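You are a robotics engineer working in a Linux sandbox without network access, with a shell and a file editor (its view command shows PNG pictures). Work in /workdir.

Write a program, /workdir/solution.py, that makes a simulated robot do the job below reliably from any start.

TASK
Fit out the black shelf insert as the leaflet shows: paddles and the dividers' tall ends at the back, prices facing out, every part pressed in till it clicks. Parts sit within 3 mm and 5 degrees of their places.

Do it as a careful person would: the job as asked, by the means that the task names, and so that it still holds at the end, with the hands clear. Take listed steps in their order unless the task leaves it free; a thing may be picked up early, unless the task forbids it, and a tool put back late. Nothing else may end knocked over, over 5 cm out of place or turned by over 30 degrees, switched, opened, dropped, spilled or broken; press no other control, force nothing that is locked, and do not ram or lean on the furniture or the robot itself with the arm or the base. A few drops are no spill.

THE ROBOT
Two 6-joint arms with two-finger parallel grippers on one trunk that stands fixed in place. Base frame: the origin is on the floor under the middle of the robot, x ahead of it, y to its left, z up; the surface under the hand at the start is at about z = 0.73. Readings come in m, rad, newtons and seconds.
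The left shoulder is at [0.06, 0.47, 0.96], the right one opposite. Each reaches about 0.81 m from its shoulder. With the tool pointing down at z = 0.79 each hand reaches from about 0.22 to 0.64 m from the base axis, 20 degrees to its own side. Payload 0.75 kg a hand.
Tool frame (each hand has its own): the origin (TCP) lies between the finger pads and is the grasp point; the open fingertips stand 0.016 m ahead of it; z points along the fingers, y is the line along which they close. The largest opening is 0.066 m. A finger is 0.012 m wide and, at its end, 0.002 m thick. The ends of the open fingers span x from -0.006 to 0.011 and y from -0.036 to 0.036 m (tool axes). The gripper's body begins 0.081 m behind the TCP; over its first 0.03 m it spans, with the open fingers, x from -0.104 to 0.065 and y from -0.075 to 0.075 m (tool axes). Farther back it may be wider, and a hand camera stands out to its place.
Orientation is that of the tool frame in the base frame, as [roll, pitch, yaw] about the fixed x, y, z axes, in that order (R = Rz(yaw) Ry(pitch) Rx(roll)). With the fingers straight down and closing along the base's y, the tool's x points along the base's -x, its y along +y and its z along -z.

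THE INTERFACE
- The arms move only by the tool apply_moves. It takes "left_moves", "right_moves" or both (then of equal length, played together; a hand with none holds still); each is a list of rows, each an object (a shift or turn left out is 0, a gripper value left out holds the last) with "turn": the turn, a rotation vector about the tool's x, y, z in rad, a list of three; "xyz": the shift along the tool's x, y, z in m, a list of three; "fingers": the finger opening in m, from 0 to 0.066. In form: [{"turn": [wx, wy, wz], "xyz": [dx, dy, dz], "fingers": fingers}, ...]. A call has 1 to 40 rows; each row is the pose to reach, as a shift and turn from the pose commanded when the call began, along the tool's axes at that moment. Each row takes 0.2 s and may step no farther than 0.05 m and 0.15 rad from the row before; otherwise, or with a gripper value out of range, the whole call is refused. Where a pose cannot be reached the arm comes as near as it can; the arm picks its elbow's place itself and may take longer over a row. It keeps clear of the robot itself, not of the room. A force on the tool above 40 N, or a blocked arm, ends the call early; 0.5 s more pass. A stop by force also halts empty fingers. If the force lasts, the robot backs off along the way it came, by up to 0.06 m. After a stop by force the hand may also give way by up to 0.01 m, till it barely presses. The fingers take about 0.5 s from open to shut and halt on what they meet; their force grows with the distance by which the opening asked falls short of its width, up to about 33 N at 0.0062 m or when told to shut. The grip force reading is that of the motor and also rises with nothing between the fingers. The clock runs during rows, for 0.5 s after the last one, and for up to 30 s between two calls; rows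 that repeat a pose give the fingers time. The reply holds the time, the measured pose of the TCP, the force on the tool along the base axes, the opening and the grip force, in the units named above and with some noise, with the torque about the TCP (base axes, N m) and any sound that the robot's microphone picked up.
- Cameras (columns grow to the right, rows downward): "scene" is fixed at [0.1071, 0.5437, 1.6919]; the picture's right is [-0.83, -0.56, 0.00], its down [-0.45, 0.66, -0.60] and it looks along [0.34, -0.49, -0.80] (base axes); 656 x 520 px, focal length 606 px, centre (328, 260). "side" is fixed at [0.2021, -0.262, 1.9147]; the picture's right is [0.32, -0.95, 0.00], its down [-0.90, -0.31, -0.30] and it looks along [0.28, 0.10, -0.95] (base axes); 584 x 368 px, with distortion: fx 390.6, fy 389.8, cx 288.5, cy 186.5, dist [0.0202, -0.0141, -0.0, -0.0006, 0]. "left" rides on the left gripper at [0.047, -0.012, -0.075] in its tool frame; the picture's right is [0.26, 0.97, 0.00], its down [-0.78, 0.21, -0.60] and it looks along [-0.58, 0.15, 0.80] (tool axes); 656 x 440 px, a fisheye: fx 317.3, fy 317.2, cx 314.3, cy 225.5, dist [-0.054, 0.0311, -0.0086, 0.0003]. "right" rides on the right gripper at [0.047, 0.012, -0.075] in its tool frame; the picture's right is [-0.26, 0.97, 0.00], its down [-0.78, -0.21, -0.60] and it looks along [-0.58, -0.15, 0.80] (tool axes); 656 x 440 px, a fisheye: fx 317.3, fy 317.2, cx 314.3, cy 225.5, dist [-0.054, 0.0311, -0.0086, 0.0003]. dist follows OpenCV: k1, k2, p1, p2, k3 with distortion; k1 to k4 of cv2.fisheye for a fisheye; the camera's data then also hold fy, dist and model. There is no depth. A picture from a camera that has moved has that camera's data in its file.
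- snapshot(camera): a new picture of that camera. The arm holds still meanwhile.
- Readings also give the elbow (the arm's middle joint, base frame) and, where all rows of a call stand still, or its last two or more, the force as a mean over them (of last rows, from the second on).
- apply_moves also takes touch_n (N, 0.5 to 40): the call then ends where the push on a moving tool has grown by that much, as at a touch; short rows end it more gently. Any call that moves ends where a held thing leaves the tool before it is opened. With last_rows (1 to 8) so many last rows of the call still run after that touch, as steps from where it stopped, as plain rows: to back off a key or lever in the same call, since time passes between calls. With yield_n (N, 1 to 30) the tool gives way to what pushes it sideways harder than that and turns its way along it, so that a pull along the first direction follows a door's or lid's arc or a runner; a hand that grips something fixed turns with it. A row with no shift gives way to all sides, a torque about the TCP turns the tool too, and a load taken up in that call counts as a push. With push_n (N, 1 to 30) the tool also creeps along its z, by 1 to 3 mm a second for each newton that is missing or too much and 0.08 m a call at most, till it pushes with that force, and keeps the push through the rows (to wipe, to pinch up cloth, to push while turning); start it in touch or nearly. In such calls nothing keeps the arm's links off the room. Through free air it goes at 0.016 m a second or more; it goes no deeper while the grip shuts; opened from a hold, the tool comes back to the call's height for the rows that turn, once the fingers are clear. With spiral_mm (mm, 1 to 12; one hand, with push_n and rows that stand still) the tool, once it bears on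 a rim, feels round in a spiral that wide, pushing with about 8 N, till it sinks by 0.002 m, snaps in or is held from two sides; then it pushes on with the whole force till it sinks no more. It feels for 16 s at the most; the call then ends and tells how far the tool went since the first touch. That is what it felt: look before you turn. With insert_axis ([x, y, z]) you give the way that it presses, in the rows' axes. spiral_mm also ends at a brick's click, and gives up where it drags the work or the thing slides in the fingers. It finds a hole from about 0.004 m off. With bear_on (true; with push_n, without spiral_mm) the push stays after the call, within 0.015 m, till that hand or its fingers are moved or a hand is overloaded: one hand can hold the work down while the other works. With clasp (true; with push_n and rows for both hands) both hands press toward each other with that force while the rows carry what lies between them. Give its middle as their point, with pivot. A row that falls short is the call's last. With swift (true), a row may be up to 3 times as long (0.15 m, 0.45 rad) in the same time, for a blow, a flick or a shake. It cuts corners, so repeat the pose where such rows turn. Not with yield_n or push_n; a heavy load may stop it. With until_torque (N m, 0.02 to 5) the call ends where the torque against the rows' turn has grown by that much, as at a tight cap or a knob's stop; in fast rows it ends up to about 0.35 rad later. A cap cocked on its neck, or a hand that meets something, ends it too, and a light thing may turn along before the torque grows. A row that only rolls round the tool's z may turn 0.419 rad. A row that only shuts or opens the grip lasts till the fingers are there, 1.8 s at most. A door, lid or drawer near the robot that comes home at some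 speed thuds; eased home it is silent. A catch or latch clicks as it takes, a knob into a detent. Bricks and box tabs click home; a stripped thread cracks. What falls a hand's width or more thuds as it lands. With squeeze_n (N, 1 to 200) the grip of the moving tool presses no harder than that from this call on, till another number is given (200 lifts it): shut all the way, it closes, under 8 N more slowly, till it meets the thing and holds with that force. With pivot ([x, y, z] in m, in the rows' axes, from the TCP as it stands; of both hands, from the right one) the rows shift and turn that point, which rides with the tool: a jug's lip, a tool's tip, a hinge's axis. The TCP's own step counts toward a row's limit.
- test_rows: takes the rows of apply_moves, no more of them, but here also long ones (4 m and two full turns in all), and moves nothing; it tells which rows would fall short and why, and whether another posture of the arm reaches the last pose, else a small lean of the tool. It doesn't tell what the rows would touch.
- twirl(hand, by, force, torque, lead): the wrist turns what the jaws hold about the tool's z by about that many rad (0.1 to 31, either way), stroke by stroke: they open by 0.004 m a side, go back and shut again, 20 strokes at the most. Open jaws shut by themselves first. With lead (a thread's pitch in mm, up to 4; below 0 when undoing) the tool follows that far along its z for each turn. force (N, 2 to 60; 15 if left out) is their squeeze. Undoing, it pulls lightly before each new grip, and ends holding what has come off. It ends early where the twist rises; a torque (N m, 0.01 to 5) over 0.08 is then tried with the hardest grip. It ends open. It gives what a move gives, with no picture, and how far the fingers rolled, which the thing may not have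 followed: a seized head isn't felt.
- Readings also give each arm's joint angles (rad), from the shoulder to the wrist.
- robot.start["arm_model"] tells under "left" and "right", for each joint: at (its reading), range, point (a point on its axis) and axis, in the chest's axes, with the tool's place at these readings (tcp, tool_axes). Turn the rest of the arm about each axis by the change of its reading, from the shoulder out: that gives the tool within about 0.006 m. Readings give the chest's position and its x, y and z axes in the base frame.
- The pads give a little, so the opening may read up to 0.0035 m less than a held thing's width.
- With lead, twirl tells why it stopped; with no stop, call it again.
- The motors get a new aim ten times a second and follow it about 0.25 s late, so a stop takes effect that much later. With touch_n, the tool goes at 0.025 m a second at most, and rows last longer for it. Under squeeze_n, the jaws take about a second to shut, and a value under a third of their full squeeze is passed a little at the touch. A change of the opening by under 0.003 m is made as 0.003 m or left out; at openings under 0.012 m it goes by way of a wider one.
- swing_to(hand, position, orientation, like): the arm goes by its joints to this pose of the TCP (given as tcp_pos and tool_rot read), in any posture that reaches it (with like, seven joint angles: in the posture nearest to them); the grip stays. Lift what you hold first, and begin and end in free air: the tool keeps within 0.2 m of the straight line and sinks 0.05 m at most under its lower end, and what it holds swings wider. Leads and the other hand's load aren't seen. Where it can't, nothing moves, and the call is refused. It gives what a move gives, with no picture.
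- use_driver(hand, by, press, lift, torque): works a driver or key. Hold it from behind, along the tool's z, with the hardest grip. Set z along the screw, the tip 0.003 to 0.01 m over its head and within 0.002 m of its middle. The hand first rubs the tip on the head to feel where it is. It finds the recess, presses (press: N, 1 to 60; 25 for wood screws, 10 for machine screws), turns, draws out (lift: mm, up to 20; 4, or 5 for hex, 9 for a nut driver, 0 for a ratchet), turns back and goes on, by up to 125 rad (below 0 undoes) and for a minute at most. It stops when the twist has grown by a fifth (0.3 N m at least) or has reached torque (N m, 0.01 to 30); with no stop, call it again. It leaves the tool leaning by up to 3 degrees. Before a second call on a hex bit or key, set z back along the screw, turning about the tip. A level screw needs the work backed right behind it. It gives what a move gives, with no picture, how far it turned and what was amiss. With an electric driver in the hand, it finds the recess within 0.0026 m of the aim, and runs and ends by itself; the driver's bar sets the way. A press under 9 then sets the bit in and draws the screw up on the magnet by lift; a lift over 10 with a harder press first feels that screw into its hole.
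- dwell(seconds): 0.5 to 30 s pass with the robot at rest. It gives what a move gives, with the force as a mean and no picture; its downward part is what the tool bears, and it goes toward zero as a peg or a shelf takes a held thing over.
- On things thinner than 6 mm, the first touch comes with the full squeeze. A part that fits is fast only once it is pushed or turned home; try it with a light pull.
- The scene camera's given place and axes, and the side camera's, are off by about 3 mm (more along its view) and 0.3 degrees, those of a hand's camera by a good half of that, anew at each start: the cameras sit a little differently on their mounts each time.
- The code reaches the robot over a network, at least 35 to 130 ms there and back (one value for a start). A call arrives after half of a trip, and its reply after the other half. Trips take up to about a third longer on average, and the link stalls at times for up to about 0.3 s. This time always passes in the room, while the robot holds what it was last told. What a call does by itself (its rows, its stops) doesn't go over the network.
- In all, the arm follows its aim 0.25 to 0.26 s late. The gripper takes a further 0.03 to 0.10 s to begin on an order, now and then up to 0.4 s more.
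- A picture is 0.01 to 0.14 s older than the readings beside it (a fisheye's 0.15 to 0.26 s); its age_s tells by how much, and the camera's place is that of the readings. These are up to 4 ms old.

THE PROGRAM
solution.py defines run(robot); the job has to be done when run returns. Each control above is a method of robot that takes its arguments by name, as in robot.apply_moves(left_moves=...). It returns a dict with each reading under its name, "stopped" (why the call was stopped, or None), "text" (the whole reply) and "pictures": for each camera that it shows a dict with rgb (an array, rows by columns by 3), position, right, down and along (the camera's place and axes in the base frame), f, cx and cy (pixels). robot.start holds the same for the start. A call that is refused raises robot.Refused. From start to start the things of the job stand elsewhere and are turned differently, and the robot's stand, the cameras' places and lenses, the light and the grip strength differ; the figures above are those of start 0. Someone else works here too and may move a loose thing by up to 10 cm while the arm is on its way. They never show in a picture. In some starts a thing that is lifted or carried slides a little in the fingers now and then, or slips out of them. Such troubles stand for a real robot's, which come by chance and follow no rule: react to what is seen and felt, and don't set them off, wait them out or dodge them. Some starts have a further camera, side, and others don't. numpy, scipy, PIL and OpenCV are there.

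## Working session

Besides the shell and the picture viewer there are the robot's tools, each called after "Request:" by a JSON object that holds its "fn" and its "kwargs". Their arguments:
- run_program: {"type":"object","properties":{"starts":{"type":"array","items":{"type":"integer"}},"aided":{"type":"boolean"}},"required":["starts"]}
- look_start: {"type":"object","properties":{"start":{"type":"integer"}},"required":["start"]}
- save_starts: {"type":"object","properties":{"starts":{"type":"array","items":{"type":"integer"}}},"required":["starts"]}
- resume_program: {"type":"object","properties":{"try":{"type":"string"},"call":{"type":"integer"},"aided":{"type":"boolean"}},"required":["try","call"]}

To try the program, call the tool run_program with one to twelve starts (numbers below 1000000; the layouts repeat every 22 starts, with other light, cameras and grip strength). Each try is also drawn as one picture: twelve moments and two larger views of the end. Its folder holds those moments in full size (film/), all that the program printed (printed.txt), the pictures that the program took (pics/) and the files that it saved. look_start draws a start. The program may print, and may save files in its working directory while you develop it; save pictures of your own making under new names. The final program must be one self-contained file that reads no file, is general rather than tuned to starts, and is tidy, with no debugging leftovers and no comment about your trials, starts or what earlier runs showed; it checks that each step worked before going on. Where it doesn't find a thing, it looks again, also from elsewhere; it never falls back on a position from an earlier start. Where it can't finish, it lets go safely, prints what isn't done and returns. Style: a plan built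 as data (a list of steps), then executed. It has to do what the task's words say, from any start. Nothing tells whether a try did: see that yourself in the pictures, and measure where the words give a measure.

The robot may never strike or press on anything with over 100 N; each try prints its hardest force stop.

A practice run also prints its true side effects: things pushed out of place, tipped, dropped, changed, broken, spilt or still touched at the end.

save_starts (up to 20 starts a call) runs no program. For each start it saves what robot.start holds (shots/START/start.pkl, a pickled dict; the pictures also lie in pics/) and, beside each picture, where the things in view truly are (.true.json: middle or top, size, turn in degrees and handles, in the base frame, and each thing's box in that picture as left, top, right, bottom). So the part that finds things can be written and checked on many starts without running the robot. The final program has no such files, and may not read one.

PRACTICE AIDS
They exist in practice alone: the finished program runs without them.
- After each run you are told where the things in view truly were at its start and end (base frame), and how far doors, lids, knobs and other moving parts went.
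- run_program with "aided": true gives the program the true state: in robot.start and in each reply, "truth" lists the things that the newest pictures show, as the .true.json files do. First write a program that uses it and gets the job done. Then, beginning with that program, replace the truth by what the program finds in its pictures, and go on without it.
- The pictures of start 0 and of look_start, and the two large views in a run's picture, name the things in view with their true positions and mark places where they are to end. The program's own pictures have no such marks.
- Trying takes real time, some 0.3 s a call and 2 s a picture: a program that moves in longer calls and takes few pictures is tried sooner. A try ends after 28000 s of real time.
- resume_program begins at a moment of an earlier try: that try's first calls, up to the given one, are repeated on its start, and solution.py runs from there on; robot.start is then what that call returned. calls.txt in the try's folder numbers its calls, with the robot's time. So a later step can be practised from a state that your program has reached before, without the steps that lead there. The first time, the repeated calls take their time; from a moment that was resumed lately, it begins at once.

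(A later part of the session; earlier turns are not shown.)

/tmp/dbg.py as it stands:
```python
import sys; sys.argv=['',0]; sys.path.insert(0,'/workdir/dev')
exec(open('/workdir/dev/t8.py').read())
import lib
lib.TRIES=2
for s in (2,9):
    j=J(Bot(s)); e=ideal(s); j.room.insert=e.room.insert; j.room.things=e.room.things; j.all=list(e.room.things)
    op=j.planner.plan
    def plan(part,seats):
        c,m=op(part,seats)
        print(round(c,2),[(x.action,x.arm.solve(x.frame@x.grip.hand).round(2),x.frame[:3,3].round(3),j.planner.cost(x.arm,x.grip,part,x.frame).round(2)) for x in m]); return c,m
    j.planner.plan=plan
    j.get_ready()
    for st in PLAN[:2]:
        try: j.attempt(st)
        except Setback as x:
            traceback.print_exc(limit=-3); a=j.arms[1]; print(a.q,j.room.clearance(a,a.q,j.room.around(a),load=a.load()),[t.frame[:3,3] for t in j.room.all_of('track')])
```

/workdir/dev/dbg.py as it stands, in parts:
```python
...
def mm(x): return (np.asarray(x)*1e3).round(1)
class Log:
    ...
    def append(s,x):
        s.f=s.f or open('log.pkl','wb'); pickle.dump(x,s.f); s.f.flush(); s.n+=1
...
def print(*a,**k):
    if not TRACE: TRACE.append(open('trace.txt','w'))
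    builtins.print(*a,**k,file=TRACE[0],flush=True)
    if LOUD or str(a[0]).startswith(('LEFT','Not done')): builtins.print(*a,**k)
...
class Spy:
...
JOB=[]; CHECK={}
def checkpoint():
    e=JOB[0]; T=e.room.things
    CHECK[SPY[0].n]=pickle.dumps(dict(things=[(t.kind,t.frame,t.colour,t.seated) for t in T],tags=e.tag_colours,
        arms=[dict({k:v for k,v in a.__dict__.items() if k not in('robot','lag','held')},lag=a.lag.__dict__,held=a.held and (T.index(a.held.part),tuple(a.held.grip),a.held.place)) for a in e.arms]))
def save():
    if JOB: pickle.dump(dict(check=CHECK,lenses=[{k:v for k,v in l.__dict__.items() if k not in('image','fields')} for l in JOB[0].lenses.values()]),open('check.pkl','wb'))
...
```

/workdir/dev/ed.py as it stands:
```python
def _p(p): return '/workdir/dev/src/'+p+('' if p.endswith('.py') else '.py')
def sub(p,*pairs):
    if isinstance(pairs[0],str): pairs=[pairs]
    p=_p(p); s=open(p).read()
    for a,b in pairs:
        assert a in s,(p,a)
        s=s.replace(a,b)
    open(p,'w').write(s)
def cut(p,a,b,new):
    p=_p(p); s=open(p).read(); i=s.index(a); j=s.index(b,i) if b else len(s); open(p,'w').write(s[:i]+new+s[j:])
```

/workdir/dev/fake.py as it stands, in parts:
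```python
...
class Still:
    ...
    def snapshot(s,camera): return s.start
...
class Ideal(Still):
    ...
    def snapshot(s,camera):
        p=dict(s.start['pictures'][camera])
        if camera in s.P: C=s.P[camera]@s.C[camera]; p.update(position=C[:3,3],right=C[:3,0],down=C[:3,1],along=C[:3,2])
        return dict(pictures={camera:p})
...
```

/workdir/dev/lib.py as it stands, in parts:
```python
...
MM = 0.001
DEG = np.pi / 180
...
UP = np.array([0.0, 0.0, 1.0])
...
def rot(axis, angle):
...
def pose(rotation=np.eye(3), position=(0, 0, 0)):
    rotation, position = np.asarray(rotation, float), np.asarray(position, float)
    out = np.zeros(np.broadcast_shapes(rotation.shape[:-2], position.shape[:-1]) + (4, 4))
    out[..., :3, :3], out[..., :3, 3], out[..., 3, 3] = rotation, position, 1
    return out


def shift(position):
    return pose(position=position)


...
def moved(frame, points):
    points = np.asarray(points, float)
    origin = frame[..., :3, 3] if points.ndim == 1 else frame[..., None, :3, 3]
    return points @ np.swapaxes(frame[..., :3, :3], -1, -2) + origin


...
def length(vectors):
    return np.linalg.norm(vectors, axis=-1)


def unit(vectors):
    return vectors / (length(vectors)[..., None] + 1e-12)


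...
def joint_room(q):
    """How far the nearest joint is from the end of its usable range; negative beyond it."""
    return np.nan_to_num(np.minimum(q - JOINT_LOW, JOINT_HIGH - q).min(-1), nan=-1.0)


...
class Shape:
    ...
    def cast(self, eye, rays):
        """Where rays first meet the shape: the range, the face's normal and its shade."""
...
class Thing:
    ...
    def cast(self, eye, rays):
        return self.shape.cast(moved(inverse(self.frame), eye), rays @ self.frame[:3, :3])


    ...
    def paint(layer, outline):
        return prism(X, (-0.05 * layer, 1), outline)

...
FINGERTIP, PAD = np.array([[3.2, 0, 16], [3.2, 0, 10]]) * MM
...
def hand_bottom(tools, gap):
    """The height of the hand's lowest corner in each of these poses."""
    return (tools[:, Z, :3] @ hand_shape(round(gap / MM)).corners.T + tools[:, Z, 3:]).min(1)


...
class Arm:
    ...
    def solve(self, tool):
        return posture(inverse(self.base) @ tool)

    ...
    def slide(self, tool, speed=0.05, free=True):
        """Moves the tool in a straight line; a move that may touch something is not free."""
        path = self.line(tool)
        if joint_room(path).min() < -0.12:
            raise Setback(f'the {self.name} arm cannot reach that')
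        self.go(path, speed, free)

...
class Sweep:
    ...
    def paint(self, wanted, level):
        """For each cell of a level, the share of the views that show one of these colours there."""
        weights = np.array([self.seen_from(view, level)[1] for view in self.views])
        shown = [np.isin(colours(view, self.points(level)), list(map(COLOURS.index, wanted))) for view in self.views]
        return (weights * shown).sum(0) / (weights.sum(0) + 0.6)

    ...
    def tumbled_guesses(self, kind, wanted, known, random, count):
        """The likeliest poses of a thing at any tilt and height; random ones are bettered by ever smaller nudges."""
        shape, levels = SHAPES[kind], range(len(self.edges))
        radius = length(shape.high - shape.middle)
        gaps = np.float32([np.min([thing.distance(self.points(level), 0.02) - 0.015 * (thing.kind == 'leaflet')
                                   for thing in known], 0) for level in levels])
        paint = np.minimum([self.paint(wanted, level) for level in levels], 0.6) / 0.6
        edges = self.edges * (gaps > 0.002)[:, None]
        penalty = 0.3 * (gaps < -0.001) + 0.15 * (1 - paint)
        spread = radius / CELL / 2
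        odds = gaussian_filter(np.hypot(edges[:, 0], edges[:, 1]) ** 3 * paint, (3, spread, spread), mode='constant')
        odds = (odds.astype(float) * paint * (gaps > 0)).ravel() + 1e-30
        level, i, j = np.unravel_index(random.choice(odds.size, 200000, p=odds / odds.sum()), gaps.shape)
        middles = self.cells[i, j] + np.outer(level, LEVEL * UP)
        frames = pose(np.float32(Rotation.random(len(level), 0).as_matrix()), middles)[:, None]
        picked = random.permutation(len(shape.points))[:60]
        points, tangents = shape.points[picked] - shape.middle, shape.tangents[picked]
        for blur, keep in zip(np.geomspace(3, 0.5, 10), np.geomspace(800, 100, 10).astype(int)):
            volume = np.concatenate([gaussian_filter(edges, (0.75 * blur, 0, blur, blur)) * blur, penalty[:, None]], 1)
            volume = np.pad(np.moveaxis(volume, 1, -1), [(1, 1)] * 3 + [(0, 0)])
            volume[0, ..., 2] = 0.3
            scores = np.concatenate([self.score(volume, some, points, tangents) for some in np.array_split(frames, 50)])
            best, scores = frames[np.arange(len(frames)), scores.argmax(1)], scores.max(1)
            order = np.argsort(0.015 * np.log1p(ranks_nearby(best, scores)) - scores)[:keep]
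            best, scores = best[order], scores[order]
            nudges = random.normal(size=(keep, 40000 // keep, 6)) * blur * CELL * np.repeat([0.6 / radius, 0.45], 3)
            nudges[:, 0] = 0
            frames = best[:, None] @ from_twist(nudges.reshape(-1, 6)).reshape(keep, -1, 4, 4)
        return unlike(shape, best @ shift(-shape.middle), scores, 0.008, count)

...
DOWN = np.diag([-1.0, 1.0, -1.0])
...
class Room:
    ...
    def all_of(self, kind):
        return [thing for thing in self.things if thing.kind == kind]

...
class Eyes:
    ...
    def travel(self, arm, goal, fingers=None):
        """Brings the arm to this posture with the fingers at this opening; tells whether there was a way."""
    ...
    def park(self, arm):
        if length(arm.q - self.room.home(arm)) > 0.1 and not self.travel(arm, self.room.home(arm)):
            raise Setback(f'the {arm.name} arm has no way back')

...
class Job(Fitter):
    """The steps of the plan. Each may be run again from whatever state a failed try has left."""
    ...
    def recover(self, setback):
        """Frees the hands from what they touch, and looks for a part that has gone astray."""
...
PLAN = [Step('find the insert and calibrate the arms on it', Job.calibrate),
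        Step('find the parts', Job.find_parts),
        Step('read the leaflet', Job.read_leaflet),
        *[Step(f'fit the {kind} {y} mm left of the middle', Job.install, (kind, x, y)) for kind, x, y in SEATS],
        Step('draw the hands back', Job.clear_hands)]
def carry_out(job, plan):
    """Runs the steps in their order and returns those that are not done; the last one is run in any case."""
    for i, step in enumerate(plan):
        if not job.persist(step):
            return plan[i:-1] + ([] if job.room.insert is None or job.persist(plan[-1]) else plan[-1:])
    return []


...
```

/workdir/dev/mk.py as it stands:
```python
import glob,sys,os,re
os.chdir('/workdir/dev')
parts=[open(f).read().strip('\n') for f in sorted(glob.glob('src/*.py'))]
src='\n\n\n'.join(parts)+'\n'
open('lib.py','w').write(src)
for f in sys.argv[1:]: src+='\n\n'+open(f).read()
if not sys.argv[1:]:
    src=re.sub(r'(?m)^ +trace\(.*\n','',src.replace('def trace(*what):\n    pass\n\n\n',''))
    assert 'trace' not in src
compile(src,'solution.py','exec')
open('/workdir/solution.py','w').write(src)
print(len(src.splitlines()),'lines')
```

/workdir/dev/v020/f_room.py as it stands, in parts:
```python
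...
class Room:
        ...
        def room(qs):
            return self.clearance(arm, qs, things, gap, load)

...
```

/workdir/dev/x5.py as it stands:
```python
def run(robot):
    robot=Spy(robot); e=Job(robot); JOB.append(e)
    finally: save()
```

Request:
{"fn": "run_program", "kwargs": {"starts": [119,121,126,130,127,128]}}

```text
start 119: the program ran to its end; ended at 2285 s after 897 calls; force stops 0; side effects: none; picture: runs/028_start119/film.png
truly, at the start (base frame, m): pusher track middle [0.68, -0.412, 0.75], turned 85.0 degrees; pusher track middle [0.737, -0.305, 0.75], turned 100.0 degrees; pusher track middle [0.523, -0.316, 0.75], turned 94.0 degrees; shelf divider middle [0.605, 0.171, 0.736], turned 113.0 degrees; shelf divider middle [0.584, 0.259, 0.76], turned -93.0 degrees; shelf divider middle [0.613, 0.308, 0.76], turned -83.0 degrees; shelf divider middle [0.643, 0.412, 0.736], turned -98.0 degrees; front stop middle [0.442, -0.438, 0.736], turned -51.0 degrees; front stop middle [0.687, -0.171, 0.736], turned 113.0 degrees; front stop middle [0.543, -0.206, 0.736], turned -138.0 degrees; red lane tag middle [0.454, 0.227, 0.757], turned -71.0 degrees; yellow lane tag middle [0.398, 0.394, 0.757], turned -71.0 degrees; green lane tag middle [0.426, 0.31, 0.757], turned -71.0 degrees; tag rack middle [0.426, 0.31, 0.739], turned -71.0 degrees
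truly, at the end (base frame, m): pusher track middle [0.59, 0.05, 0.781], turned -90.0 degrees; pusher track middle [0.59, -0.09, 0.781], turned -90.0 degrees; pusher track middle [0.59, -0.02, 0.781], turned -90.0 degrees; shelf divider middle [0.59, -0.125, 0.782], turned -90.0 degrees; shelf divider middle [0.59, 0.015, 0.782], turned -90.0 degrees; shelf divider middle [0.59, 0.085, 0.782], turned -90.0 degrees; shelf divider middle [0.59, -0.055, 0.782], turned -90.0 degrees; front stop middle [0.5, -0.02, 0.778], turned 90.0 degrees; front stop middle [0.5, -0.09, 0.778], turned 90.0 degrees; front stop middle [0.5, 0.05, 0.778], turned 89.0 degrees; red lane tag middle [0.469, 0.05, 0.771], turned -90.0 degrees; yellow lane tag middle [0.469, -0.02, 0.771], turned -90.0 degrees; green lane tag middle [0.469, -0.09, 0.771], turned -90.0 degrees; tag rack middle [0.427, 0.311, 0.739], turned -71.0 degrees; gold bottle cap middle [0.485, 0.77, 0.872], turned -102.0 degrees; gold-capped tea bottle middle [0.485, 0.77, 0.803], turned -102.0 degrees
LEFT [] 2284.5 cpu 449 MB ['566'] calls 897 setbacks 6

start 121: the program ran to its end; ended at 2157 s after 843 calls; force stops 0; side effects: none; picture: runs/028_start121/film.png
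truly, at the start (base frame, m): pusher track middle [0.379, -0.29, 0.75], turned -64.0 degrees; pusher track middle [0.39, -0.129, 0.75], turned 152.0 degrees; pusher track middle [0.632, -0.503, 0.75], turned 64.0 degrees; shelf divider middle [0.509, 0.227, 0.736], turned -15.0 degrees; shelf divider middle [0.68, 0.249, 0.76], turned 95.0 degrees; shelf divider middle [0.632, 0.313, 0.736], turned 95.0 degrees; shelf divider middle [0.61, 0.452, 0.736], turned 24.0 degrees; front stop middle [0.379, -0.456, 0.736], turned 37.0 degrees; front stop middle [0.538, -0.296, 0.736], turned -59.0 degrees; front stop middle [0.643, -0.324, 0.736], turned -153.0 degrees; red lane tag middle [0.402, 0.23, 0.757], turned -94.0 degrees; yellow lane tag middle [0.415, 0.405, 0.757], turned -94.0 degrees; green lane tag middle [0.409, 0.317, 0.757], turned -94.0 degrees; tag rack middle [0.409, 0.317, 0.739], turned -94.0 degrees
truly, at the end (base frame, m): pusher track middle [0.59, -0.02, 0.781], turned -90.0 degrees; pusher track middle [0.59, -0.09, 0.781], turned -90.0 degrees; pusher track middle [0.59, 0.05, 0.781], turned -90.0 degrees; shelf divider middle [0.59, 0.085, 0.782], turned -90.0 degrees; shelf divider middle [0.59, 0.015, 0.782], turned -90.0 degrees; shelf divider middle [0.59, -0.125, 0.782], turned -90.0 degrees; shelf divider middle [0.59, -0.055, 0.782], turned -90.0 degrees; front stop middle [0.499, -0.09, 0.778], turned 91.0 degrees; front stop middle [0.5, 0.05, 0.778], turned 90.0 degrees; front stop middle [0.5, -0.02, 0.778], turned 91.0 degrees; red lane tag middle [0.469, 0.05, 0.771], turned -90.0 degrees; yellow lane tag middle [0.469, -0.02, 0.771], turned -90.0 degrees; green lane tag middle [0.469, -0.09, 0.771], turned -91.0 degrees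; tag rack middle [0.408, 0.317, 0.739], turned -94.0 degrees
truly, parts that move: red gift box right inner wall turns from 90 (shut) to 0 (open) degrees: 0 at the start, 0 to 0 on the way, 0 at the end
LEFT [] 2156.7 cpu 385 MB ['339'] calls 843 setbacks 0

start 126: the program ran to its end; ended at 2012 s after 784 calls; force stops 0; side effects: none; picture: runs/028_start126/film.png
truly, at the start (base frame, m): pusher track middle [0.605, -0.25, 0.759], turned -90.0 degrees; pusher track middle [0.67, -0.309, 0.75], turned 86.0 degrees; pusher track middle [0.378, -0.121, 0.75], turned 46.0 degrees; shelf divider middle [0.625, 0.149, 0.74], turned -108.0 degrees; shelf divider middle [0.579, 0.238, 0.76], turned -87.0 degrees; shelf divider middle [0.668, 0.299, 0.76], turned -89.0 degrees; shelf divider middle [0.613, 0.388, 0.736], turned -64.0 degrees; front stop middle [0.549, -0.201, 0.738], turned 11.0 degrees; front stop middle [0.631, -0.53, 0.736], turned -79.0 degrees; front stop middle [0.479, -0.377, 0.736], turned 91.0 degrees; red lane tag middle [0.437, 0.206, 0.757], turned -95.0 degrees; yellow lane tag middle [0.452, 0.381, 0.757], turned -95.0 degrees; green lane tag middle [0.445, 0.294, 0.757], turned -95.0 degrees; tag rack middle [0.445, 0.294, 0.739], turned -95.0 degrees
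truly, at the end (base frame, m): pusher track middle [0.59, -0.02, 0.781], turned -90.0 degrees; pusher track middle [0.59, 0.05, 0.781], turned -90.0 degrees; pusher track middle [0.59, -0.09, 0.781], turned -90.0 degrees; shelf divider middle [0.59, -0.125, 0.782], turned -90.0 degrees; shelf divider middle [0.59, 0.015, 0.782], turned -90.0 degrees; shelf divider middle [0.59, 0.085, 0.782], turned -90.0 degrees; shelf divider middle [0.59, -0.055, 0.782], turned -90.0 degrees; front stop middle [0.5, 0.05, 0.778], turned 90.0 degrees; front stop middle [0.499, -0.09, 0.778], turned 90.0 degrees; front stop middle [0.499, -0.02, 0.778], turned 90.0 degrees; red lane tag middle [0.469, 0.05, 0.771], turned -90.0 degrees; yellow lane tag middle [0.469, -0.02, 0.771], turned -90.0 degrees; green lane tag middle [0.469, -0.09, 0.771], turned -90.0 degrees; tag rack middle [0.444, 0.294, 0.739], turned -96.0 degrees; gold bottle cap middle [0.485, 0.77, 0.872], turned -102.0 degrees; gold-capped tea bottle middle [0.485, 0.77, 0.803], turned -102.0 degrees
LEFT [] 2012.2 cpu 348 MB ['339'] calls 784 setbacks 1

start 130: the program ran to its end; ended at 2196 s after 851 calls; force stops 0; side effects: none; picture: runs/028_start130/film.png
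truly, at the start (base frame, m): pusher track middle [0.42, -0.246, 0.75], turned -150.0 degrees; pusher track middle [0.363, -0.516, 0.75], turned -130.0 degrees; pusher track middle [0.521, -0.434, 0.75], turned -23.0 degrees; shelf divider middle [0.585, 0.157, 0.76], turned -88.0 degrees; shelf divider middle [0.604, 0.215, 0.76], turned -103.0 degrees; shelf divider middle [0.632, 0.313, 0.76], turned -69.0 degrees; shelf divider middle [0.651, 0.471, 0.736], turned -51.0 degrees; front stop middle [0.408, -0.389, 0.736], turned 22.0 degrees; front stop middle [0.628, -0.197, 0.737], turned -157.0 degrees; front stop middle [0.713, -0.489, 0.736], turned 136.0 degrees; red lane tag middle [0.399, 0.168, 0.757], turned -97.0 degrees; yellow lane tag middle [0.421, 0.343, 0.757], turned -97.0 degrees; green lane tag middle [0.41, 0.256, 0.757], turned -97.0 degrees; tag rack middle [0.41, 0.256, 0.739], turned -97.0 degrees; pusher shelf leaflet middle [0.801, 0.046, 0.863], turned -88.0 degrees
truly, at the end (base frame, m): pusher track middle [0.59, -0.02, 0.781], turned -90.0 degrees; pusher track middle [0.59, 0.05, 0.781], turned -90.0 degrees; pusher track middle [0.59, -0.09, 0.781], turned -90.0 degrees; shelf divider middle [0.59, 0.015, 0.782], turned -90.0 degrees; shelf divider middle [0.59, -0.055, 0.782], turned -90.0 degrees; shelf divider middle [0.59, 0.085, 0.782], turned -90.0 degrees; shelf divider middle [0.59, -0.125, 0.782], turned -90.0 degrees; front stop middle [0.499, 0.05, 0.778], turned 90.0 degrees; front stop middle [0.499, -0.02, 0.778], turned 90.0 degrees; front stop middle [0.5, -0.09, 0.778], turned -90.0 degrees; red lane tag middle [0.469, 0.05, 0.771], turned -90.0 degrees; yellow lane tag middle [0.469, -0.02, 0.771], turned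 -90.0 degrees; green lane tag middle [0.469, -0.09, 0.771], turned -90.0 degrees; tag rack middle [0.409, 0.256, 0.739], turned -98.0 degrees; gold bottle cap middle [0.485, 0.77, 0.872], turned -102.0 degrees; gold-capped tea bottle middle [0.485, 0.77, 0.803], turned -102.0 degrees
LEFT [] 2195.6 cpu 534 MB ['569'] calls 851 setbacks 2

start 127: the program ran to its end; ended at 2078 s after 824 calls; force stops 0; side effects: none; picture: runs/028_start127/film.png
truly, at the start (base frame, m): pusher track middle [0.692, -0.238, 0.75], turned -44.0 degrees; pusher track middle [0.37, -0.238, 0.75], turned 134.0 degrees; pusher track middle [0.633, -0.432, 0.75], turned -51.0 degrees; shelf divider middle [0.568, 0.164, 0.736], turned 93.0 degrees; shelf divider middle [0.62, 0.239, 0.736], turned 75.0 degrees; shelf divider middle [0.551, 0.312, 0.76], turned -89.0 degrees; shelf divider middle [0.491, 0.467, 0.736], turned 2.0 degrees; front stop middle [0.423, -0.072, 0.736], turned 128.0 degrees; front stop middle [0.435, -0.382, 0.736], turned -121.0 degrees; front stop middle [0.554, -0.24, 0.736], turned -93.0 degrees; red lane tag middle [0.354, 0.093, 0.757], turned -114.0 degrees; yellow lane tag middle [0.425, 0.254, 0.757], turned -114.0 degrees; green lane tag middle [0.389, 0.174, 0.757], turned -114.0 degrees; tag rack middle [0.389, 0.174, 0.739], turned -114.0 degrees
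truly, at the end (base frame, m): pusher track middle [0.59, -0.09, 0.781], turned -90.0 degrees; pusher track middle [0.59, -0.02, 0.781], turned -90.0 degrees; pusher track middle [0.59, 0.05, 0.781], turned -90.0 degrees; shelf divider middle [0.59, 0.085, 0.782], turned -90.0 degrees; shelf divider middle [0.59, -0.125, 0.782], turned -90.0 degrees; shelf divider middle [0.59, 0.015, 0.782], turned -90.0 degrees; shelf divider middle [0.59, -0.055, 0.782], turned -90.0 degrees; front stop middle [0.499, 0.05, 0.778], turned 89.0 degrees; front stop middle [0.5, -0.02, 0.778], turned 90.0 degrees; front stop middle [0.5, -0.09, 0.778], turned 90.0 degrees; red lane tag middle [0.469, 0.05, 0.771], turned -89.0 degrees; yellow lane tag middle [0.469, -0.02, 0.771], turned -90.0 degrees; green lane tag middle [0.469, -0.09, 0.771], turned -90.0 degrees; tag rack middle [0.39, 0.173, 0.739], turned -114.0 degrees; gold-capped tea bottle middle [0.485, 0.77, 0.803], turned -102.0 degrees
truly, parts that move: red gift box right inner wall turns from 90 (shut) to 0 (open) degrees: 0 at the start, 0 to 0 on the way, 0 at the end; red gift box right wall top turns from 90 (shut) to 0 (open) degrees: 0 at the start, 0 to 0 on the way, 0 at the end; red gift box right back ear turns from 90 (shut) to 0 (open) degrees: 0 at the start, 0 to 0 on the way, 0 at the end
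LEFT [] 2077.9 cpu 364 MB ['337'] calls 824 setbacks 2

start 128: the program ran to its end; ended at 1862 s after 722 calls; force stops 0; side effects: none; picture: runs/028_start128/film.png
truly, at the start (base frame, m): pusher track middle [0.388, -0.193, 0.75], turned 39.0 degrees; pusher track middle [0.719, -0.339, 0.75], turned -103.0 degrees; pusher track middle [0.554, -0.227, 0.75], turned -112.0 degrees; shelf divider middle [0.613, 0.197, 0.76], turned -81.0 degrees; shelf divider middle [0.565, 0.249, 0.76], turned -90.0 degrees; shelf divider middle [0.567, 0.315, 0.736], turned 96.0 degrees; shelf divider middle [0.615, 0.449, 0.736], turned 151.0 degrees; front stop middle [0.438, -0.071, 0.756], turned 83.0 degrees; front stop middle [0.579, -0.49, 0.736], turned -81.0 degrees; front stop middle [0.485, -0.343, 0.736], turned 28.0 degrees; red lane tag middle [0.378, 0.093, 0.757], turned -103.0 degrees; yellow lane tag middle [0.419, 0.264, 0.757], turned -103.0 degrees; green lane tag middle [0.398, 0.178, 0.757], turned -103.0 degrees; tag rack middle [0.398, 0.178, 0.739], turned -103.0 degrees
truly, at the end (base frame, m): pusher track middle [0.59, -0.09, 0.781], turned -90.0 degrees; pusher track middle [0.59, 0.05, 0.781], turned -90.0 degrees; pusher track middle [0.59, -0.02, 0.781], turned -90.0 degrees; shelf divider middle [0.59, 0.015, 0.782], turned -90.0 degrees; shelf divider middle [0.59, 0.085, 0.782], turned -90.0 degrees; shelf divider middle [0.59, -0.055, 0.782], turned -90.0 degrees; shelf divider middle [0.59, -0.125, 0.782], turned -90.0 degrees; front stop middle [0.499, 0.05, 0.778], turned 90.0 degrees; front stop middle [0.5, -0.09, 0.778], turned 90.0 degrees; front stop middle [0.5, -0.02, 0.778], turned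 90.0 degrees; red lane tag middle [0.469, 0.05, 0.771], turned -90.0 degrees; yellow lane tag middle [0.469, -0.02, 0.771], turned -90.0 degrees; green lane tag middle [0.469, -0.09, 0.771], turned -90.0 degrees; tag rack middle [0.397, 0.179, 0.739], turned -103.0 degrees
truly, parts that move: red gift box right inner wall turns from 90 (shut) to 0 (open) degrees: 0 at the start, 0 to 0 on the way, 0 at the end
LEFT [] 1862.2 cpu 342 MB ['339'] calls 722 setbacks 0
```

```bash
cd /workdir; for s in 119 126 130 127; do echo "--- $s"; grep -n "Setback\|DRAG\|pushed\|drag " runs/028_start$s/trace.txt | cut -c1-170; done; for s in 119 130; do echo "--- $s"; grep -n "confirm\|stock\|leaflet\|redness" runs/028_start$s/trace.txt | cut -c1-420 | head -24; done
```

```text
--- 119
239:== stop -70 inf DRAG call 599 t 1541.1 cpu 330
240: drag r gap 0.0 F [-5.8 -0.3 -1.4] err [-0.1 -0.1  0.5] [-1.7  0.2 -3.2]
241:  pushed [-30.3 -73.7   0. ] [ 683.8 -171.9  732.8] [ 659.8 -230.3  734.7] 0.0
242:Setback: the stop is not where it was
245:== stop -70 inf DRAG call 622 t 1620.9 cpu 344
246: drag r gap 0.0 F [ 4.6  1.2 -2.9] err [-0.1 -0.3  1. ] [-0.1 -4.4  2.3]
247:  pushed [-43.5 -64.2   0. ] [ 673.8 -198.1  732.4] [ 630.2 -262.3  734.7] 0.0
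248:Setback: the stop is not where it was
270:Setback: the stop sits otherwise in the fingers than planned
279:Setback: the stop sits otherwise in the fingers than planned
283:Setback: the stop sits otherwise in the fingers than planned
288:Setback: the stop sits otherwise in the fingers than planned
--- 126
198:Setback: the stop sits otherwise in the fingers than planned
--- 130
191:Setback: the divider lies otherwise than planned
281:Setback: the stop sits otherwise in the fingers than planned
--- 127
176:Setback: the left arm was stopped: stopped in row 6 (left hand): the held thing left the tool; the commanded pose is now the measured one
247:Setback: the stop sits otherwise in the fingers than planned
--- 119
2:leaflet (np.float64(0.8597058231211856), np.float64(1725.0)) [ 0.003 -0.005 -0.004  0.724 -0.02   0.729]
3:  confirm rack 0.46/0.67 0.46/0.66 0.36/0.56 0.34/0.53 0.34/0.52 0.33/0.48 0.33/0.46 0.33/0.45
4:  confirm track 0.48/0.82 0.48/0.82 0.42/0.77 0.33/0.59 0.30/0.61 0.31/0.58 0.31/0.54 0.26/0.52
5:  confirm divider 0.57/0.87 0.55/0.88 0.50/0.87 0.41/0.79 0.47/0.69 0.42/0.68 0.44/0.63 0.46/0.61
6:  confirm divider 0.11/0.74 0.12/0.57 0.13/0.54
7:  confirm stop 0.27/0.68 0.31/0.60 0.27/0.52 0.24/0.54 0.22/0.54 0.21/0.46 0.15/0.51 0.19/0.46
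8:  #0 stock lea(0.801,-0.021,0.860 t0) rac(0.423,0.309,0.738 t0) redtag(0.451,0.226,0.755 t0) greentag(0.423,0.309,0.756 t0) yellowtag(0.394,0.393,0.756 t0) tra(0.678,-0.414,0.746 t91) tra(0.521,-0.318,0.747 t91) tra(0.735,-0.306,0.747 t91) div(0.602,0.170,0.734 t97) div(0.640,0.412,0.734 t97) div(0.610,0.308,0.758 t0) div(0.582,0.259,0.758 t0) sto(0.541,-0.207,0.734 t98) sto(0.441,-0.438,0.732 t97) sto(0.684,-0.172
9:redness [ 1.02  0.28 -0.89]
243:  confirm stop 0.24/0.54
244:  #101 stock lea(0.801,-0.021,0.860 t0) rac(0.423,0.309,0.738 t0) redtag(0.451,0.226,0.755 t0) greentag(0.423,0.309,0.756 t0) yellowtag(0.394,0.393,0.756 t0) sto(0.674,-0.198,0.732 t97)
249:  confirm stop 0.25/0.55 0.23/0.49
250:  #102 stock lea(0.801,-0.021,0.860 t0) rac(0.423,0.309,0.738 t0) redtag(0.451,0.226,0.755 t0) greentag(0.423,0.309,0.756 t0) yellowtag(0.394,0.393,0.756 t0) sto(0.672,-0.204,0.733 t97)
290:  confirm stop 0.30/0.60 0.30/0.56
291:  #118 stock lea(0.801,-0.021,0.860 t0) rac(0.423,0.309,0.738 t0) redtag(0.451,0.226,0.755 t0) greentag(0.423,0.309,0.756 t0) yellowtag(0.394,0.393,0.756 t0) sto(0.529,-0.359,0.733 t97)
--- 130
2:leaflet (np.float64(0.8355153392778275), np.float64(1495.0)) [ 0.001 -0.007  0.032  0.704  0.052  0.729]
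3:  confirm rack 0.52/0.69 0.52/0.69 0.39/0.55 0.38/0.55 0.39/0.54 0.37/0.56 0.35/0.47
4:  confirm track 0.53/0.86 0.53/0.85 0.52/0.76 0.38/0.65 0.37/0.61 0.36/0.57 0.34/0.58 0.35/0.55
5:  confirm divider 0.37/0.68 0.38/0.63 0.34/0.64 0.37/0.59 0.33/0.63 0.32/0.53
6:  confirm divider 0.14/0.51
7:  confirm divider 0.12/0.66
8:  confirm divider 0.12/0.66 0.12/0.60 0.14/0.54 0.12/0.52 0.11/0.52
9:  confirm stop 0.33/0.62 0.29/0.64 0.28/0.61 0.21/0.63 0.28/0.49 0.26/0.49 0.17/0.51 0.15/0.46
10:  #0 stock lea(0.780,0.054,0.861 t0) rac(0.407,0.260,0.736 t0) redtag(0.397,0.173,0.755 t0) greentag(0.407,0.260,0.755 t1) yellowtag(0.418,0.348,0.754 t0) tra(0.527,-0.429,0.748 t90) tra(0.423,-0.241,0.748 t90) tra(0.371,-0.513,0.748 t91) div(0.584,0.162,0.758 t0) div(0.646,0.478,0.735 t96) div(0.629,0.320,0.758 t0) div(0.603,0.222,0.757 t0) sto(0.630,-0.190,0.736 t93) sto(0.413,-0.385,0.735 t97) sto(0.719,-0.482,
11:redness [ 0.95  0.27 -0.77]
```

View /workdir/runs/028_start130/film.png

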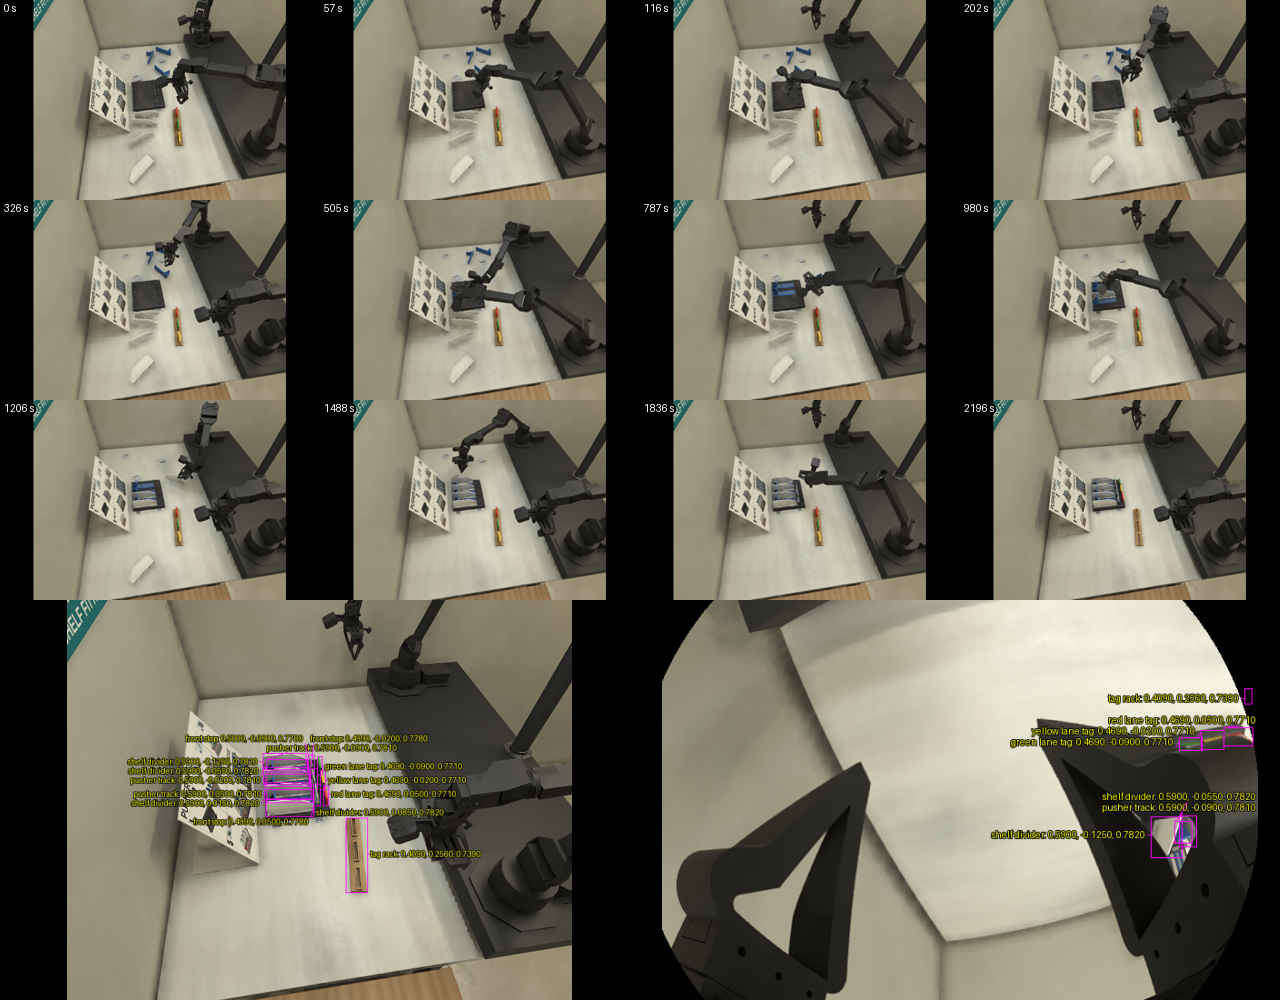

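```bash
cd /workdir; sed -n 251,312p runs/028_start119/trace.txt | cut -c1-150; for r in 027_start100 027_start89 028_start126 028_start130 028_start127; do echo "-- $r"; grep -B3 -A1 "stop sits" runs/$r/trace.txt | grep "held\|==\|^-" | cut -c1-130; done
```

```text
== stop -70 5.4 R58_R58. call 644 t 1684.0 cpu 360
- take call 644 t 1684.0 cpu 360
  #103 refit stop [-12.9  -7.3   4.    0.3  -0.   -0.4] [0.59]
  #104 refit stop [-11.4   3.6   3.3   1.9   0.3   1.4] [0.68 0.51]
 close r gap 65.8 F [-3.9 -1.  -1.8] err [ 0.5 -0.1  1.6] [ 0.5 -2.9  2.3]
 shut r gap 56.8 F [-1.  -0.9  0.1] err [ 0.7 -0.1  1.8] [ 0.5 -3.   2.3]
  #105 held stop [ 1.7 -6.4  3.1 -0.7  0.4 -0.1] [0.7]
- put call 654 t 1718.0 cpu 363
  #106 held stop [ 1.4  8.9 -3.1  0.2 -0.1  0. ] [0.69]
 put r gap 56.8 F [-1.4 -1.2 -0.4] err [ 0.1 -0.1 -1.1] [1.2 2.8 5.3]
- take call 661 t 1735.5 cpu 364
  #107 refit stop [ 9.1 -9.   3.6  0.7  0.3 -2. ] [0.53]
  #108 refit stop [ 6.8 -8.7  6.9  2.9 -0.1 -1.4] [0.53 0.67]
 close r gap 66.0 F [ 3.1  0.6 -0.6] err [-0.3  0.3  0.6] [-2.   1.2  3.9]
 shut r gap 56.8 F [-6.2 -1.6  1.1] err [ 0.1 -0.1  0.8] [-1.8  1.2  0.6]
  #109 held stop [-3.7 28.6 -0.2 -1.3 -0.   0.3] [0.68]
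- fit call 670 t 1752.0 cpu 366
  #110 held stop [  6.5  38.7 -21.   -0.   -0.3  -5.6] [0.51 0.84]
  #111 held stop [ -0.8 -71.5  -6.    0.5   0.   -0.7] [0.73 0.77]
Setback: the stop sits otherwise in the fingers than planned
== stop -70 1.2 . call 682 t 1779.8 cpu 373
- fit call 682 t 1779.8 cpu 373
  #112 held stop [-1.6 -8.9  0.4  0.5 -0.2  0.2] [0.74 0.65]
  #113 held stop [ 3.3 78.3 -4.  -1.3  0.   0.4] [0.73 0.83]
  hover [ 1.3 11.1] [-1.1 -0.3 10.3]
  hover [0.5 9.3] [-0.5 -0.2  9.2]
  lowered [0.5 1.6] [-0.1  0.5  1.5]
  #114 held stop [ 1.7 77.8  2.8 -7.5  1.  -0.9] [0.61 0.72]
Setback: the stop sits otherwise in the fingers than planned
== stop -70 1.9 . call 700 t 1816.4 cpu 379
- fit call 700 t 1816.4 cpu 379
  #115 held stop [  -2.6 -117.     0.9    8.6   -0.7    1.7] [0.73 0.82]
Setback: the stop sits otherwise in the fingers than planned
== stop -70 2.3 . call 709 t 1840.5 cpu 385
- fit call 709 t 1840.5 cpu 385
  #116 held stop [ -0.8 -12.4   0.9  -0.8  -0.3   0.4] [0.72 0.6 ]
  #117 held stop [   2.5 -135.9   -0.7    6.4    0.8   -0.3] [0.6  0.76]
Setback: the stop sits otherwise in the fingers than planned
 put r gap 56.8 F [ 7.3 -1.4 -3.4] err [-0.4  0.6 -3.9] [ 0.5  4.5 -1.6]
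  confirm stop 0.30/0.60 0.30/0.56
  #118 stock lea(0.801,-0.021,0.860 t0) rac(0.423,0.309,0.738 t0) redtag(0.451,0.226,0.755 t0) greentag(0.423,0.309,0.756 t0) yellowtag(0.394,0.393,0.
== stop -70 2.3 R58. call 745 t 1932.0 cpu 401
- take call 745 t 1932.0 cpu 401
  #119 refit stop [-4.3  3.8 -1.6  2.2  0.7  0.2] [0.66]
  #120 refit stop [-9.2  3.2  1.4  1.9  0.4 -0.8] [0.67 0.61]
 close r gap 66.0 F [ 2.4 -0.8 -3.7] err [-0.1 -0.5 -0.3] [1.3 0.3 3. ]
 shut r gap 56.8 F [1.7 0.1 0.3] err [-0.1 -0.6 -0.1] [1.6 0.3 5. ]
  #121 held stop [ 2.4 -6.7 -4.5 -0.1 -0.  -0.7] [0.85]
- fit call 754 t 1958.0 cpu 402
  #122 held stop [-4.1 -6.8 -6.6 -0.5 -0.5  1.7] [0.72 0.82]
  #123 held stop [ 8.6 -2.3  0.1  0.2 -0.1  0.1] [0.72 0.78]
  hover [ 1.3 10.1] [-0.2 -1.3 10. ]
  hover [1.1 9.8] [-0.1 -1.1  9.7]
  hover [ 0.5 10.8] [ 0.2  0.5 10.7]
  lowered [0.4 0.7] [0.3 0.3 0.6]
  #124 held stop [ 1.   1.7  0.3 -0.1 -0.2  0.1] [0.76 0.74]
  down 0.4 0.8
  #125 seat stop [ 0.8 -5.1 -2.1 -0.1 -0.1 -1. ] [0.74 0.77]
  #126 seat stop [ 1.  -6.9  8.7 -0.1 -0.4 -0.9] [0.74]
 poke r gap 0.0 F [-4.7 -4.7  0.7] err [1.3 1.2 1.3] [ 6.9  0.7 -1.6]
 press 14 r gap 0.0 F [-1.1 -0.3 15.8] ('pos', array([493.2, -89.6, 817.8]))
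  #127 seat stop [ 0.4 -2.3  7.6  0.3 -0.3 -0.5] [0.76]
-- 027_start100
- fit call 714 t 1916.4 cpu 331
  #112 held stop [-8.8 13.6 -2.9 -1.6 -0.1 -0.4] [0.7  0.57]
  #113 held stop [ 14.6 163.6  -4.   -8.9   0.5  -0.4] [0.73 0.66]
== stop -70 7.6 ^L4_R4. call 726 t 1944.8 cpu 339
- hold_out call 726 t 1944.8 cpu 339
- take_over call 728 t 1960.3 cpu 340
  #114 held stop [  -2.2 -140.3    3.8    6.5    0.2    2. ] [0.8  0.62]
== stop -70 1.4 . call 733 t 1971.2 cpu 344
-- 027_start89
- fit call 517 t 1396.0 cpu 264
  #81 held stop [  1.8 -26.5  -2.    1.2  -0.5  -0.8] [0.57 0.73]
  #82 held stop [ -2.9 -12.2  -4.2   1.   -0.    0.3] [0.6  0.75]
== stop 70 0.8 . call 529 t 1420.6 cpu 268
- fit call 529 t 1420.6 cpu 268
  #83 held stop [  0.8 113.8   6.8  -5.8  -0.2   1.7] [0.7  0.49]
== stop 70 1.5 . call 536 t 1438.7 cpu 272
-- 028_start126
  #83 held stop [   1.2 -127.    -2.6    1.1   -0.1   -1. ] [0.75]
== stop 70 3.4 _L58. call 529 t 1389.6 cpu 255
-- 028_start130
  #113 held stop [ 1.1 -3.4 -3.4 -0.5 -1.2  0.6] [0.71]
- put call 681 t 1783.9 cpu 464
  #114 held stop [  0.5  -3.  122.    2.7   1.2   0.2] [0.65]
== stop -70 5.6 ^L4_R4. call 684 t 1790.2 cpu 473
-- 028_start127
  #98 held stop [  2.2 -70.8   3.5   2.7   1.1   0.6] [0.78]
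- fit call 628 t 1618.2 cpu 294
  #99 held stop [-1.5 19.6 -4.3 -3.1 -0.7 -5.6] [0.75 0.55]
== stop 70 0.8 . call 635 t 1637.7 cpu 299
```

```bash
cd /workdir/dev; python3 - <<'E'
from ed import *
sub('e_find',("paint = np.minimum([self.paint(wanted, level) for level in levels], 0.6) / 0.6","paint = np.minimum(np.float32([self.paint(wanted, level) for level in levels]) / 0.6, 1)"),
("penalty = 0.3 * (gaps < -0.001) + 0.15 * (1 - paint)","penalty = np.float32(0.3) * (gaps < -0.001) + 0.15 * (1 - paint)"))
E
cat > x11.py <<'E'
def true_of(e,part):
    tr=[t for c in e.fixed_cameras for t in e.robot.snapshot(camera=c).get('truth') or [] if part.kind in t['name']]
    t=min(tr,key=lambda t:length(t['centre']-part.middle)); return np.array(t['centre']),t['yaw']
def trial(e,arm,part,point,way_local,lean,roll,azim,depth=.008,far=.025):
    c0,y0=true_of(e,part)
    way=unit((part.frame[:3,:3]@np.array(way_local,float))*[1,1,0])*far
    top=moved(part.frame,np.array(point)*MM)+.1*UP; top=top-part.cast(top,-UP[None])[0][0]*UP
    x,y,_=part.middle-arm.base[:3,3]
    R=rot(Z,np.arctan2(y,x)+azim*DEG)@rot(Y,-lean*DEG)@DOWN@rot(Z,roll*DEG)
    tool=pose(R,top)@shift(-FINGERTIP); tool[Z,3]+=top[Z]-hand_bottom(tool[None],0)[0]
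    if min(joint_room(arm.solve(shift(d)@tool)) for d in(0*UP,way,.03*UP))<0: return print('LEFT skip',lean,roll)
    e.travel(arm,arm.solve(shift(.03*UP)@tool),0.0)
    t=shift(-depth*UP)@tool; arm.slide(t,.03,free=False); z0=(arm.tool()-t)[Z,3]; f0=arm.force[2]
    arm.slide(shift(way)@t,.03,free=False); z1=(arm.tool()-t)[Z,3]
    arm.slide(shift(.06*UP)@arm.tool(),.06); c1,y1=true_of(e,part)
    print('LEFT',part.kind[:3],way_local,'lean',lean,'roll',roll,'d',depth,'z',mm(z0),mm(z1),'along %.0f'%((c1-c0)@unit(way)*1e3),'all %.0f'%(length(c1-c0)*1e3),'turn',round(y1-y0))
    m=part.middle; part.frame=shift(m+(c1-c0)*[1,1,0])@pose(rot(Z,(y1-y0)*DEG))@shift(-m)@part.frame
def run(robot):
    robot=Spy(robot); e=Job(robot); JOB.append(e)
    try:
        carry_out(e,PLAN[:2]); checkpoint(); print('LEFT call',robot.n)
        s=min(e.room.all_of('stop'),key=lambda t:length(t.middle-[.44,-.44,.73])); d=min(e.room.all_of('divider'),key=lambda t:length(t.middle-[.55,.44,.73]))
        for arm,part,pt,ways in((e.arms[1],s,(0,0,34),[(0,1,0),(0,-1,0)]),(e.arms[0],d,(10,0,38),[(1,0,0),(-1,0,0)])):
            for lean,roll,depth in((0,0,.008),(20,0,.008),(45,0,.008),(45,90,.008),(45,45,.008),(45,0,.004),(45,0,.016)):
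                for w in ways:
                    try: trial(e,arm,part,pt,w,lean,roll,0,depth,.02)
                    except Setback as x: print('LEFT',x); e.recover(x)
            e.park(arm)
    finally: save()
E
python3 mk.py dbg.py x5.py x11.py
```

```text
2537 lines
```

Request:
{"fn": "run_program", "kwargs": {"starts": [5], "aided": true}}

```text
start 5: the program ran to its end; ended at 523 s after 232 calls; force stops 0; side effects: none; picture: runs/029_start5/film.png
truly, at the start (base frame, m): pusher track middle [0.624, -0.22, 0.75], turned 129.0 degrees; pusher track middle [0.658, -0.475, 0.75], turned -44.0 degrees; pusher track middle [0.438, -0.493, 0.75], turned -89.0 degrees; shelf divider middle [0.575, 0.156, 0.76], turned -89.0 degrees; shelf divider middle [0.663, 0.249, 0.736], turned -87.0 degrees; shelf divider middle [0.643, 0.334, 0.736], turned 89.0 degrees; shelf divider middle [0.544, 0.439, 0.736], turned -88.0 degrees; front stop middle [0.388, -0.368, 0.736], turned -14.0 degrees; front stop middle [0.502, -0.395, 0.736], turned -140.0 degrees; front stop middle [0.423, -0.204, 0.736], turned -172.0 degrees; red lane tag middle [0.435, 0.173, 0.757], turned -93.0 degrees; yellow lane tag middle [0.443, 0.349, 0.757], turned -93.0 degrees; green lane tag middle [0.439, 0.261, 0.757], turned -93.0 degrees; tag rack middle [0.439, 0.261, 0.739], turned -93.0 degrees
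truly, at the end (base frame, m): pusher track middle [0.624, -0.22, 0.75], turned 129.0 degrees; pusher track middle [0.658, -0.475, 0.75], turned -44.0 degrees; pusher track middle [0.438, -0.493, 0.75], turned -89.0 degrees; shelf divider middle [0.575, 0.156, 0.76], turned -89.0 degrees; shelf divider middle [0.663, 0.249, 0.736], turned -87.0 degrees; shelf divider middle [0.643, 0.334, 0.736], turned 89.0 degrees; shelf divider middle [0.571, 0.436, 0.736], turned -88.0 degrees; front stop middle [0.388, -0.368, 0.736], turned -14.0 degrees; front stop middle [0.506, -0.393, 0.736], turned -140.0 degrees; front stop middle [0.423, -0.204, 0.736], turned -172.0 degrees; red lane tag middle [0.435, 0.173, 0.757], turned -93.0 degrees; yellow lane tag middle [0.443, 0.349, 0.757], turned -93.0 degrees; green lane tag middle [0.439, 0.261, 0.757], turned -93.0 degrees; tag rack middle [0.439, 0.261, 0.739], turned -93.0 degrees; gold bottle cap middle [0.485, 0.77, 0.872], turned -102.0 degrees; gold-capped tea bottle middle [0.485, 0.77, 0.803], turned -102.0 degrees
truly, parts that move: red gift box right inner wall turns from 90 (shut) to 0 (open) degrees: 0 at the start, 0 to 0 on the way, 0 at the end
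LEFT call 130
LEFT sto (0, 1, 0) lean 0 roll 0 d 0.008 z 8.4 8.7 along 1 all 1 turn 0
LEFT sto (0, -1, 0) lean 0 roll 0 d 0.008 z 8.5 8.8 along 3 all 3 turn 0
LEFT skip 20 0
LEFT sto (0, -1, 0) lean 20 roll 0 d 0.008 z 7.5 7.6 along 3 all 3 turn 0
LEFT skip 45 0
LEFT skip 45 0
LEFT skip 45 90
LEFT skip 45 90
LEFT skip 45 45
LEFT skip 45 45
LEFT skip 45 0
LEFT skip 45 0
LEFT skip 45 0
LEFT skip 45 0
LEFT div (1, 0, 0) lean 0 roll 0 d 0.008 z 8.7 9.2 along 13 all 13 turn 0
LEFT div (-1, 0, 0) lean 0 roll 0 d 0.008 z 8.6 8.8 along 25 all 25 turn 0
LEFT div (1, 0, 0) lean 20 roll 0 d 0.008 z 8.7 8.8 along 12 all 12 turn 0
LEFT div (-1, 0, 0) lean 20 roll 0 d 0.008 z 8.9 8.5 along 27 all 27 turn 0
LEFT skip 45 0
LEFT skip 45 0
LEFT skip 45 90
LEFT skip 45 90
LEFT skip 45 45
LEFT skip 45 45
LEFT skip 45 0
LEFT skip 45 0
LEFT skip 45 0
LEFT skip 45 0
```

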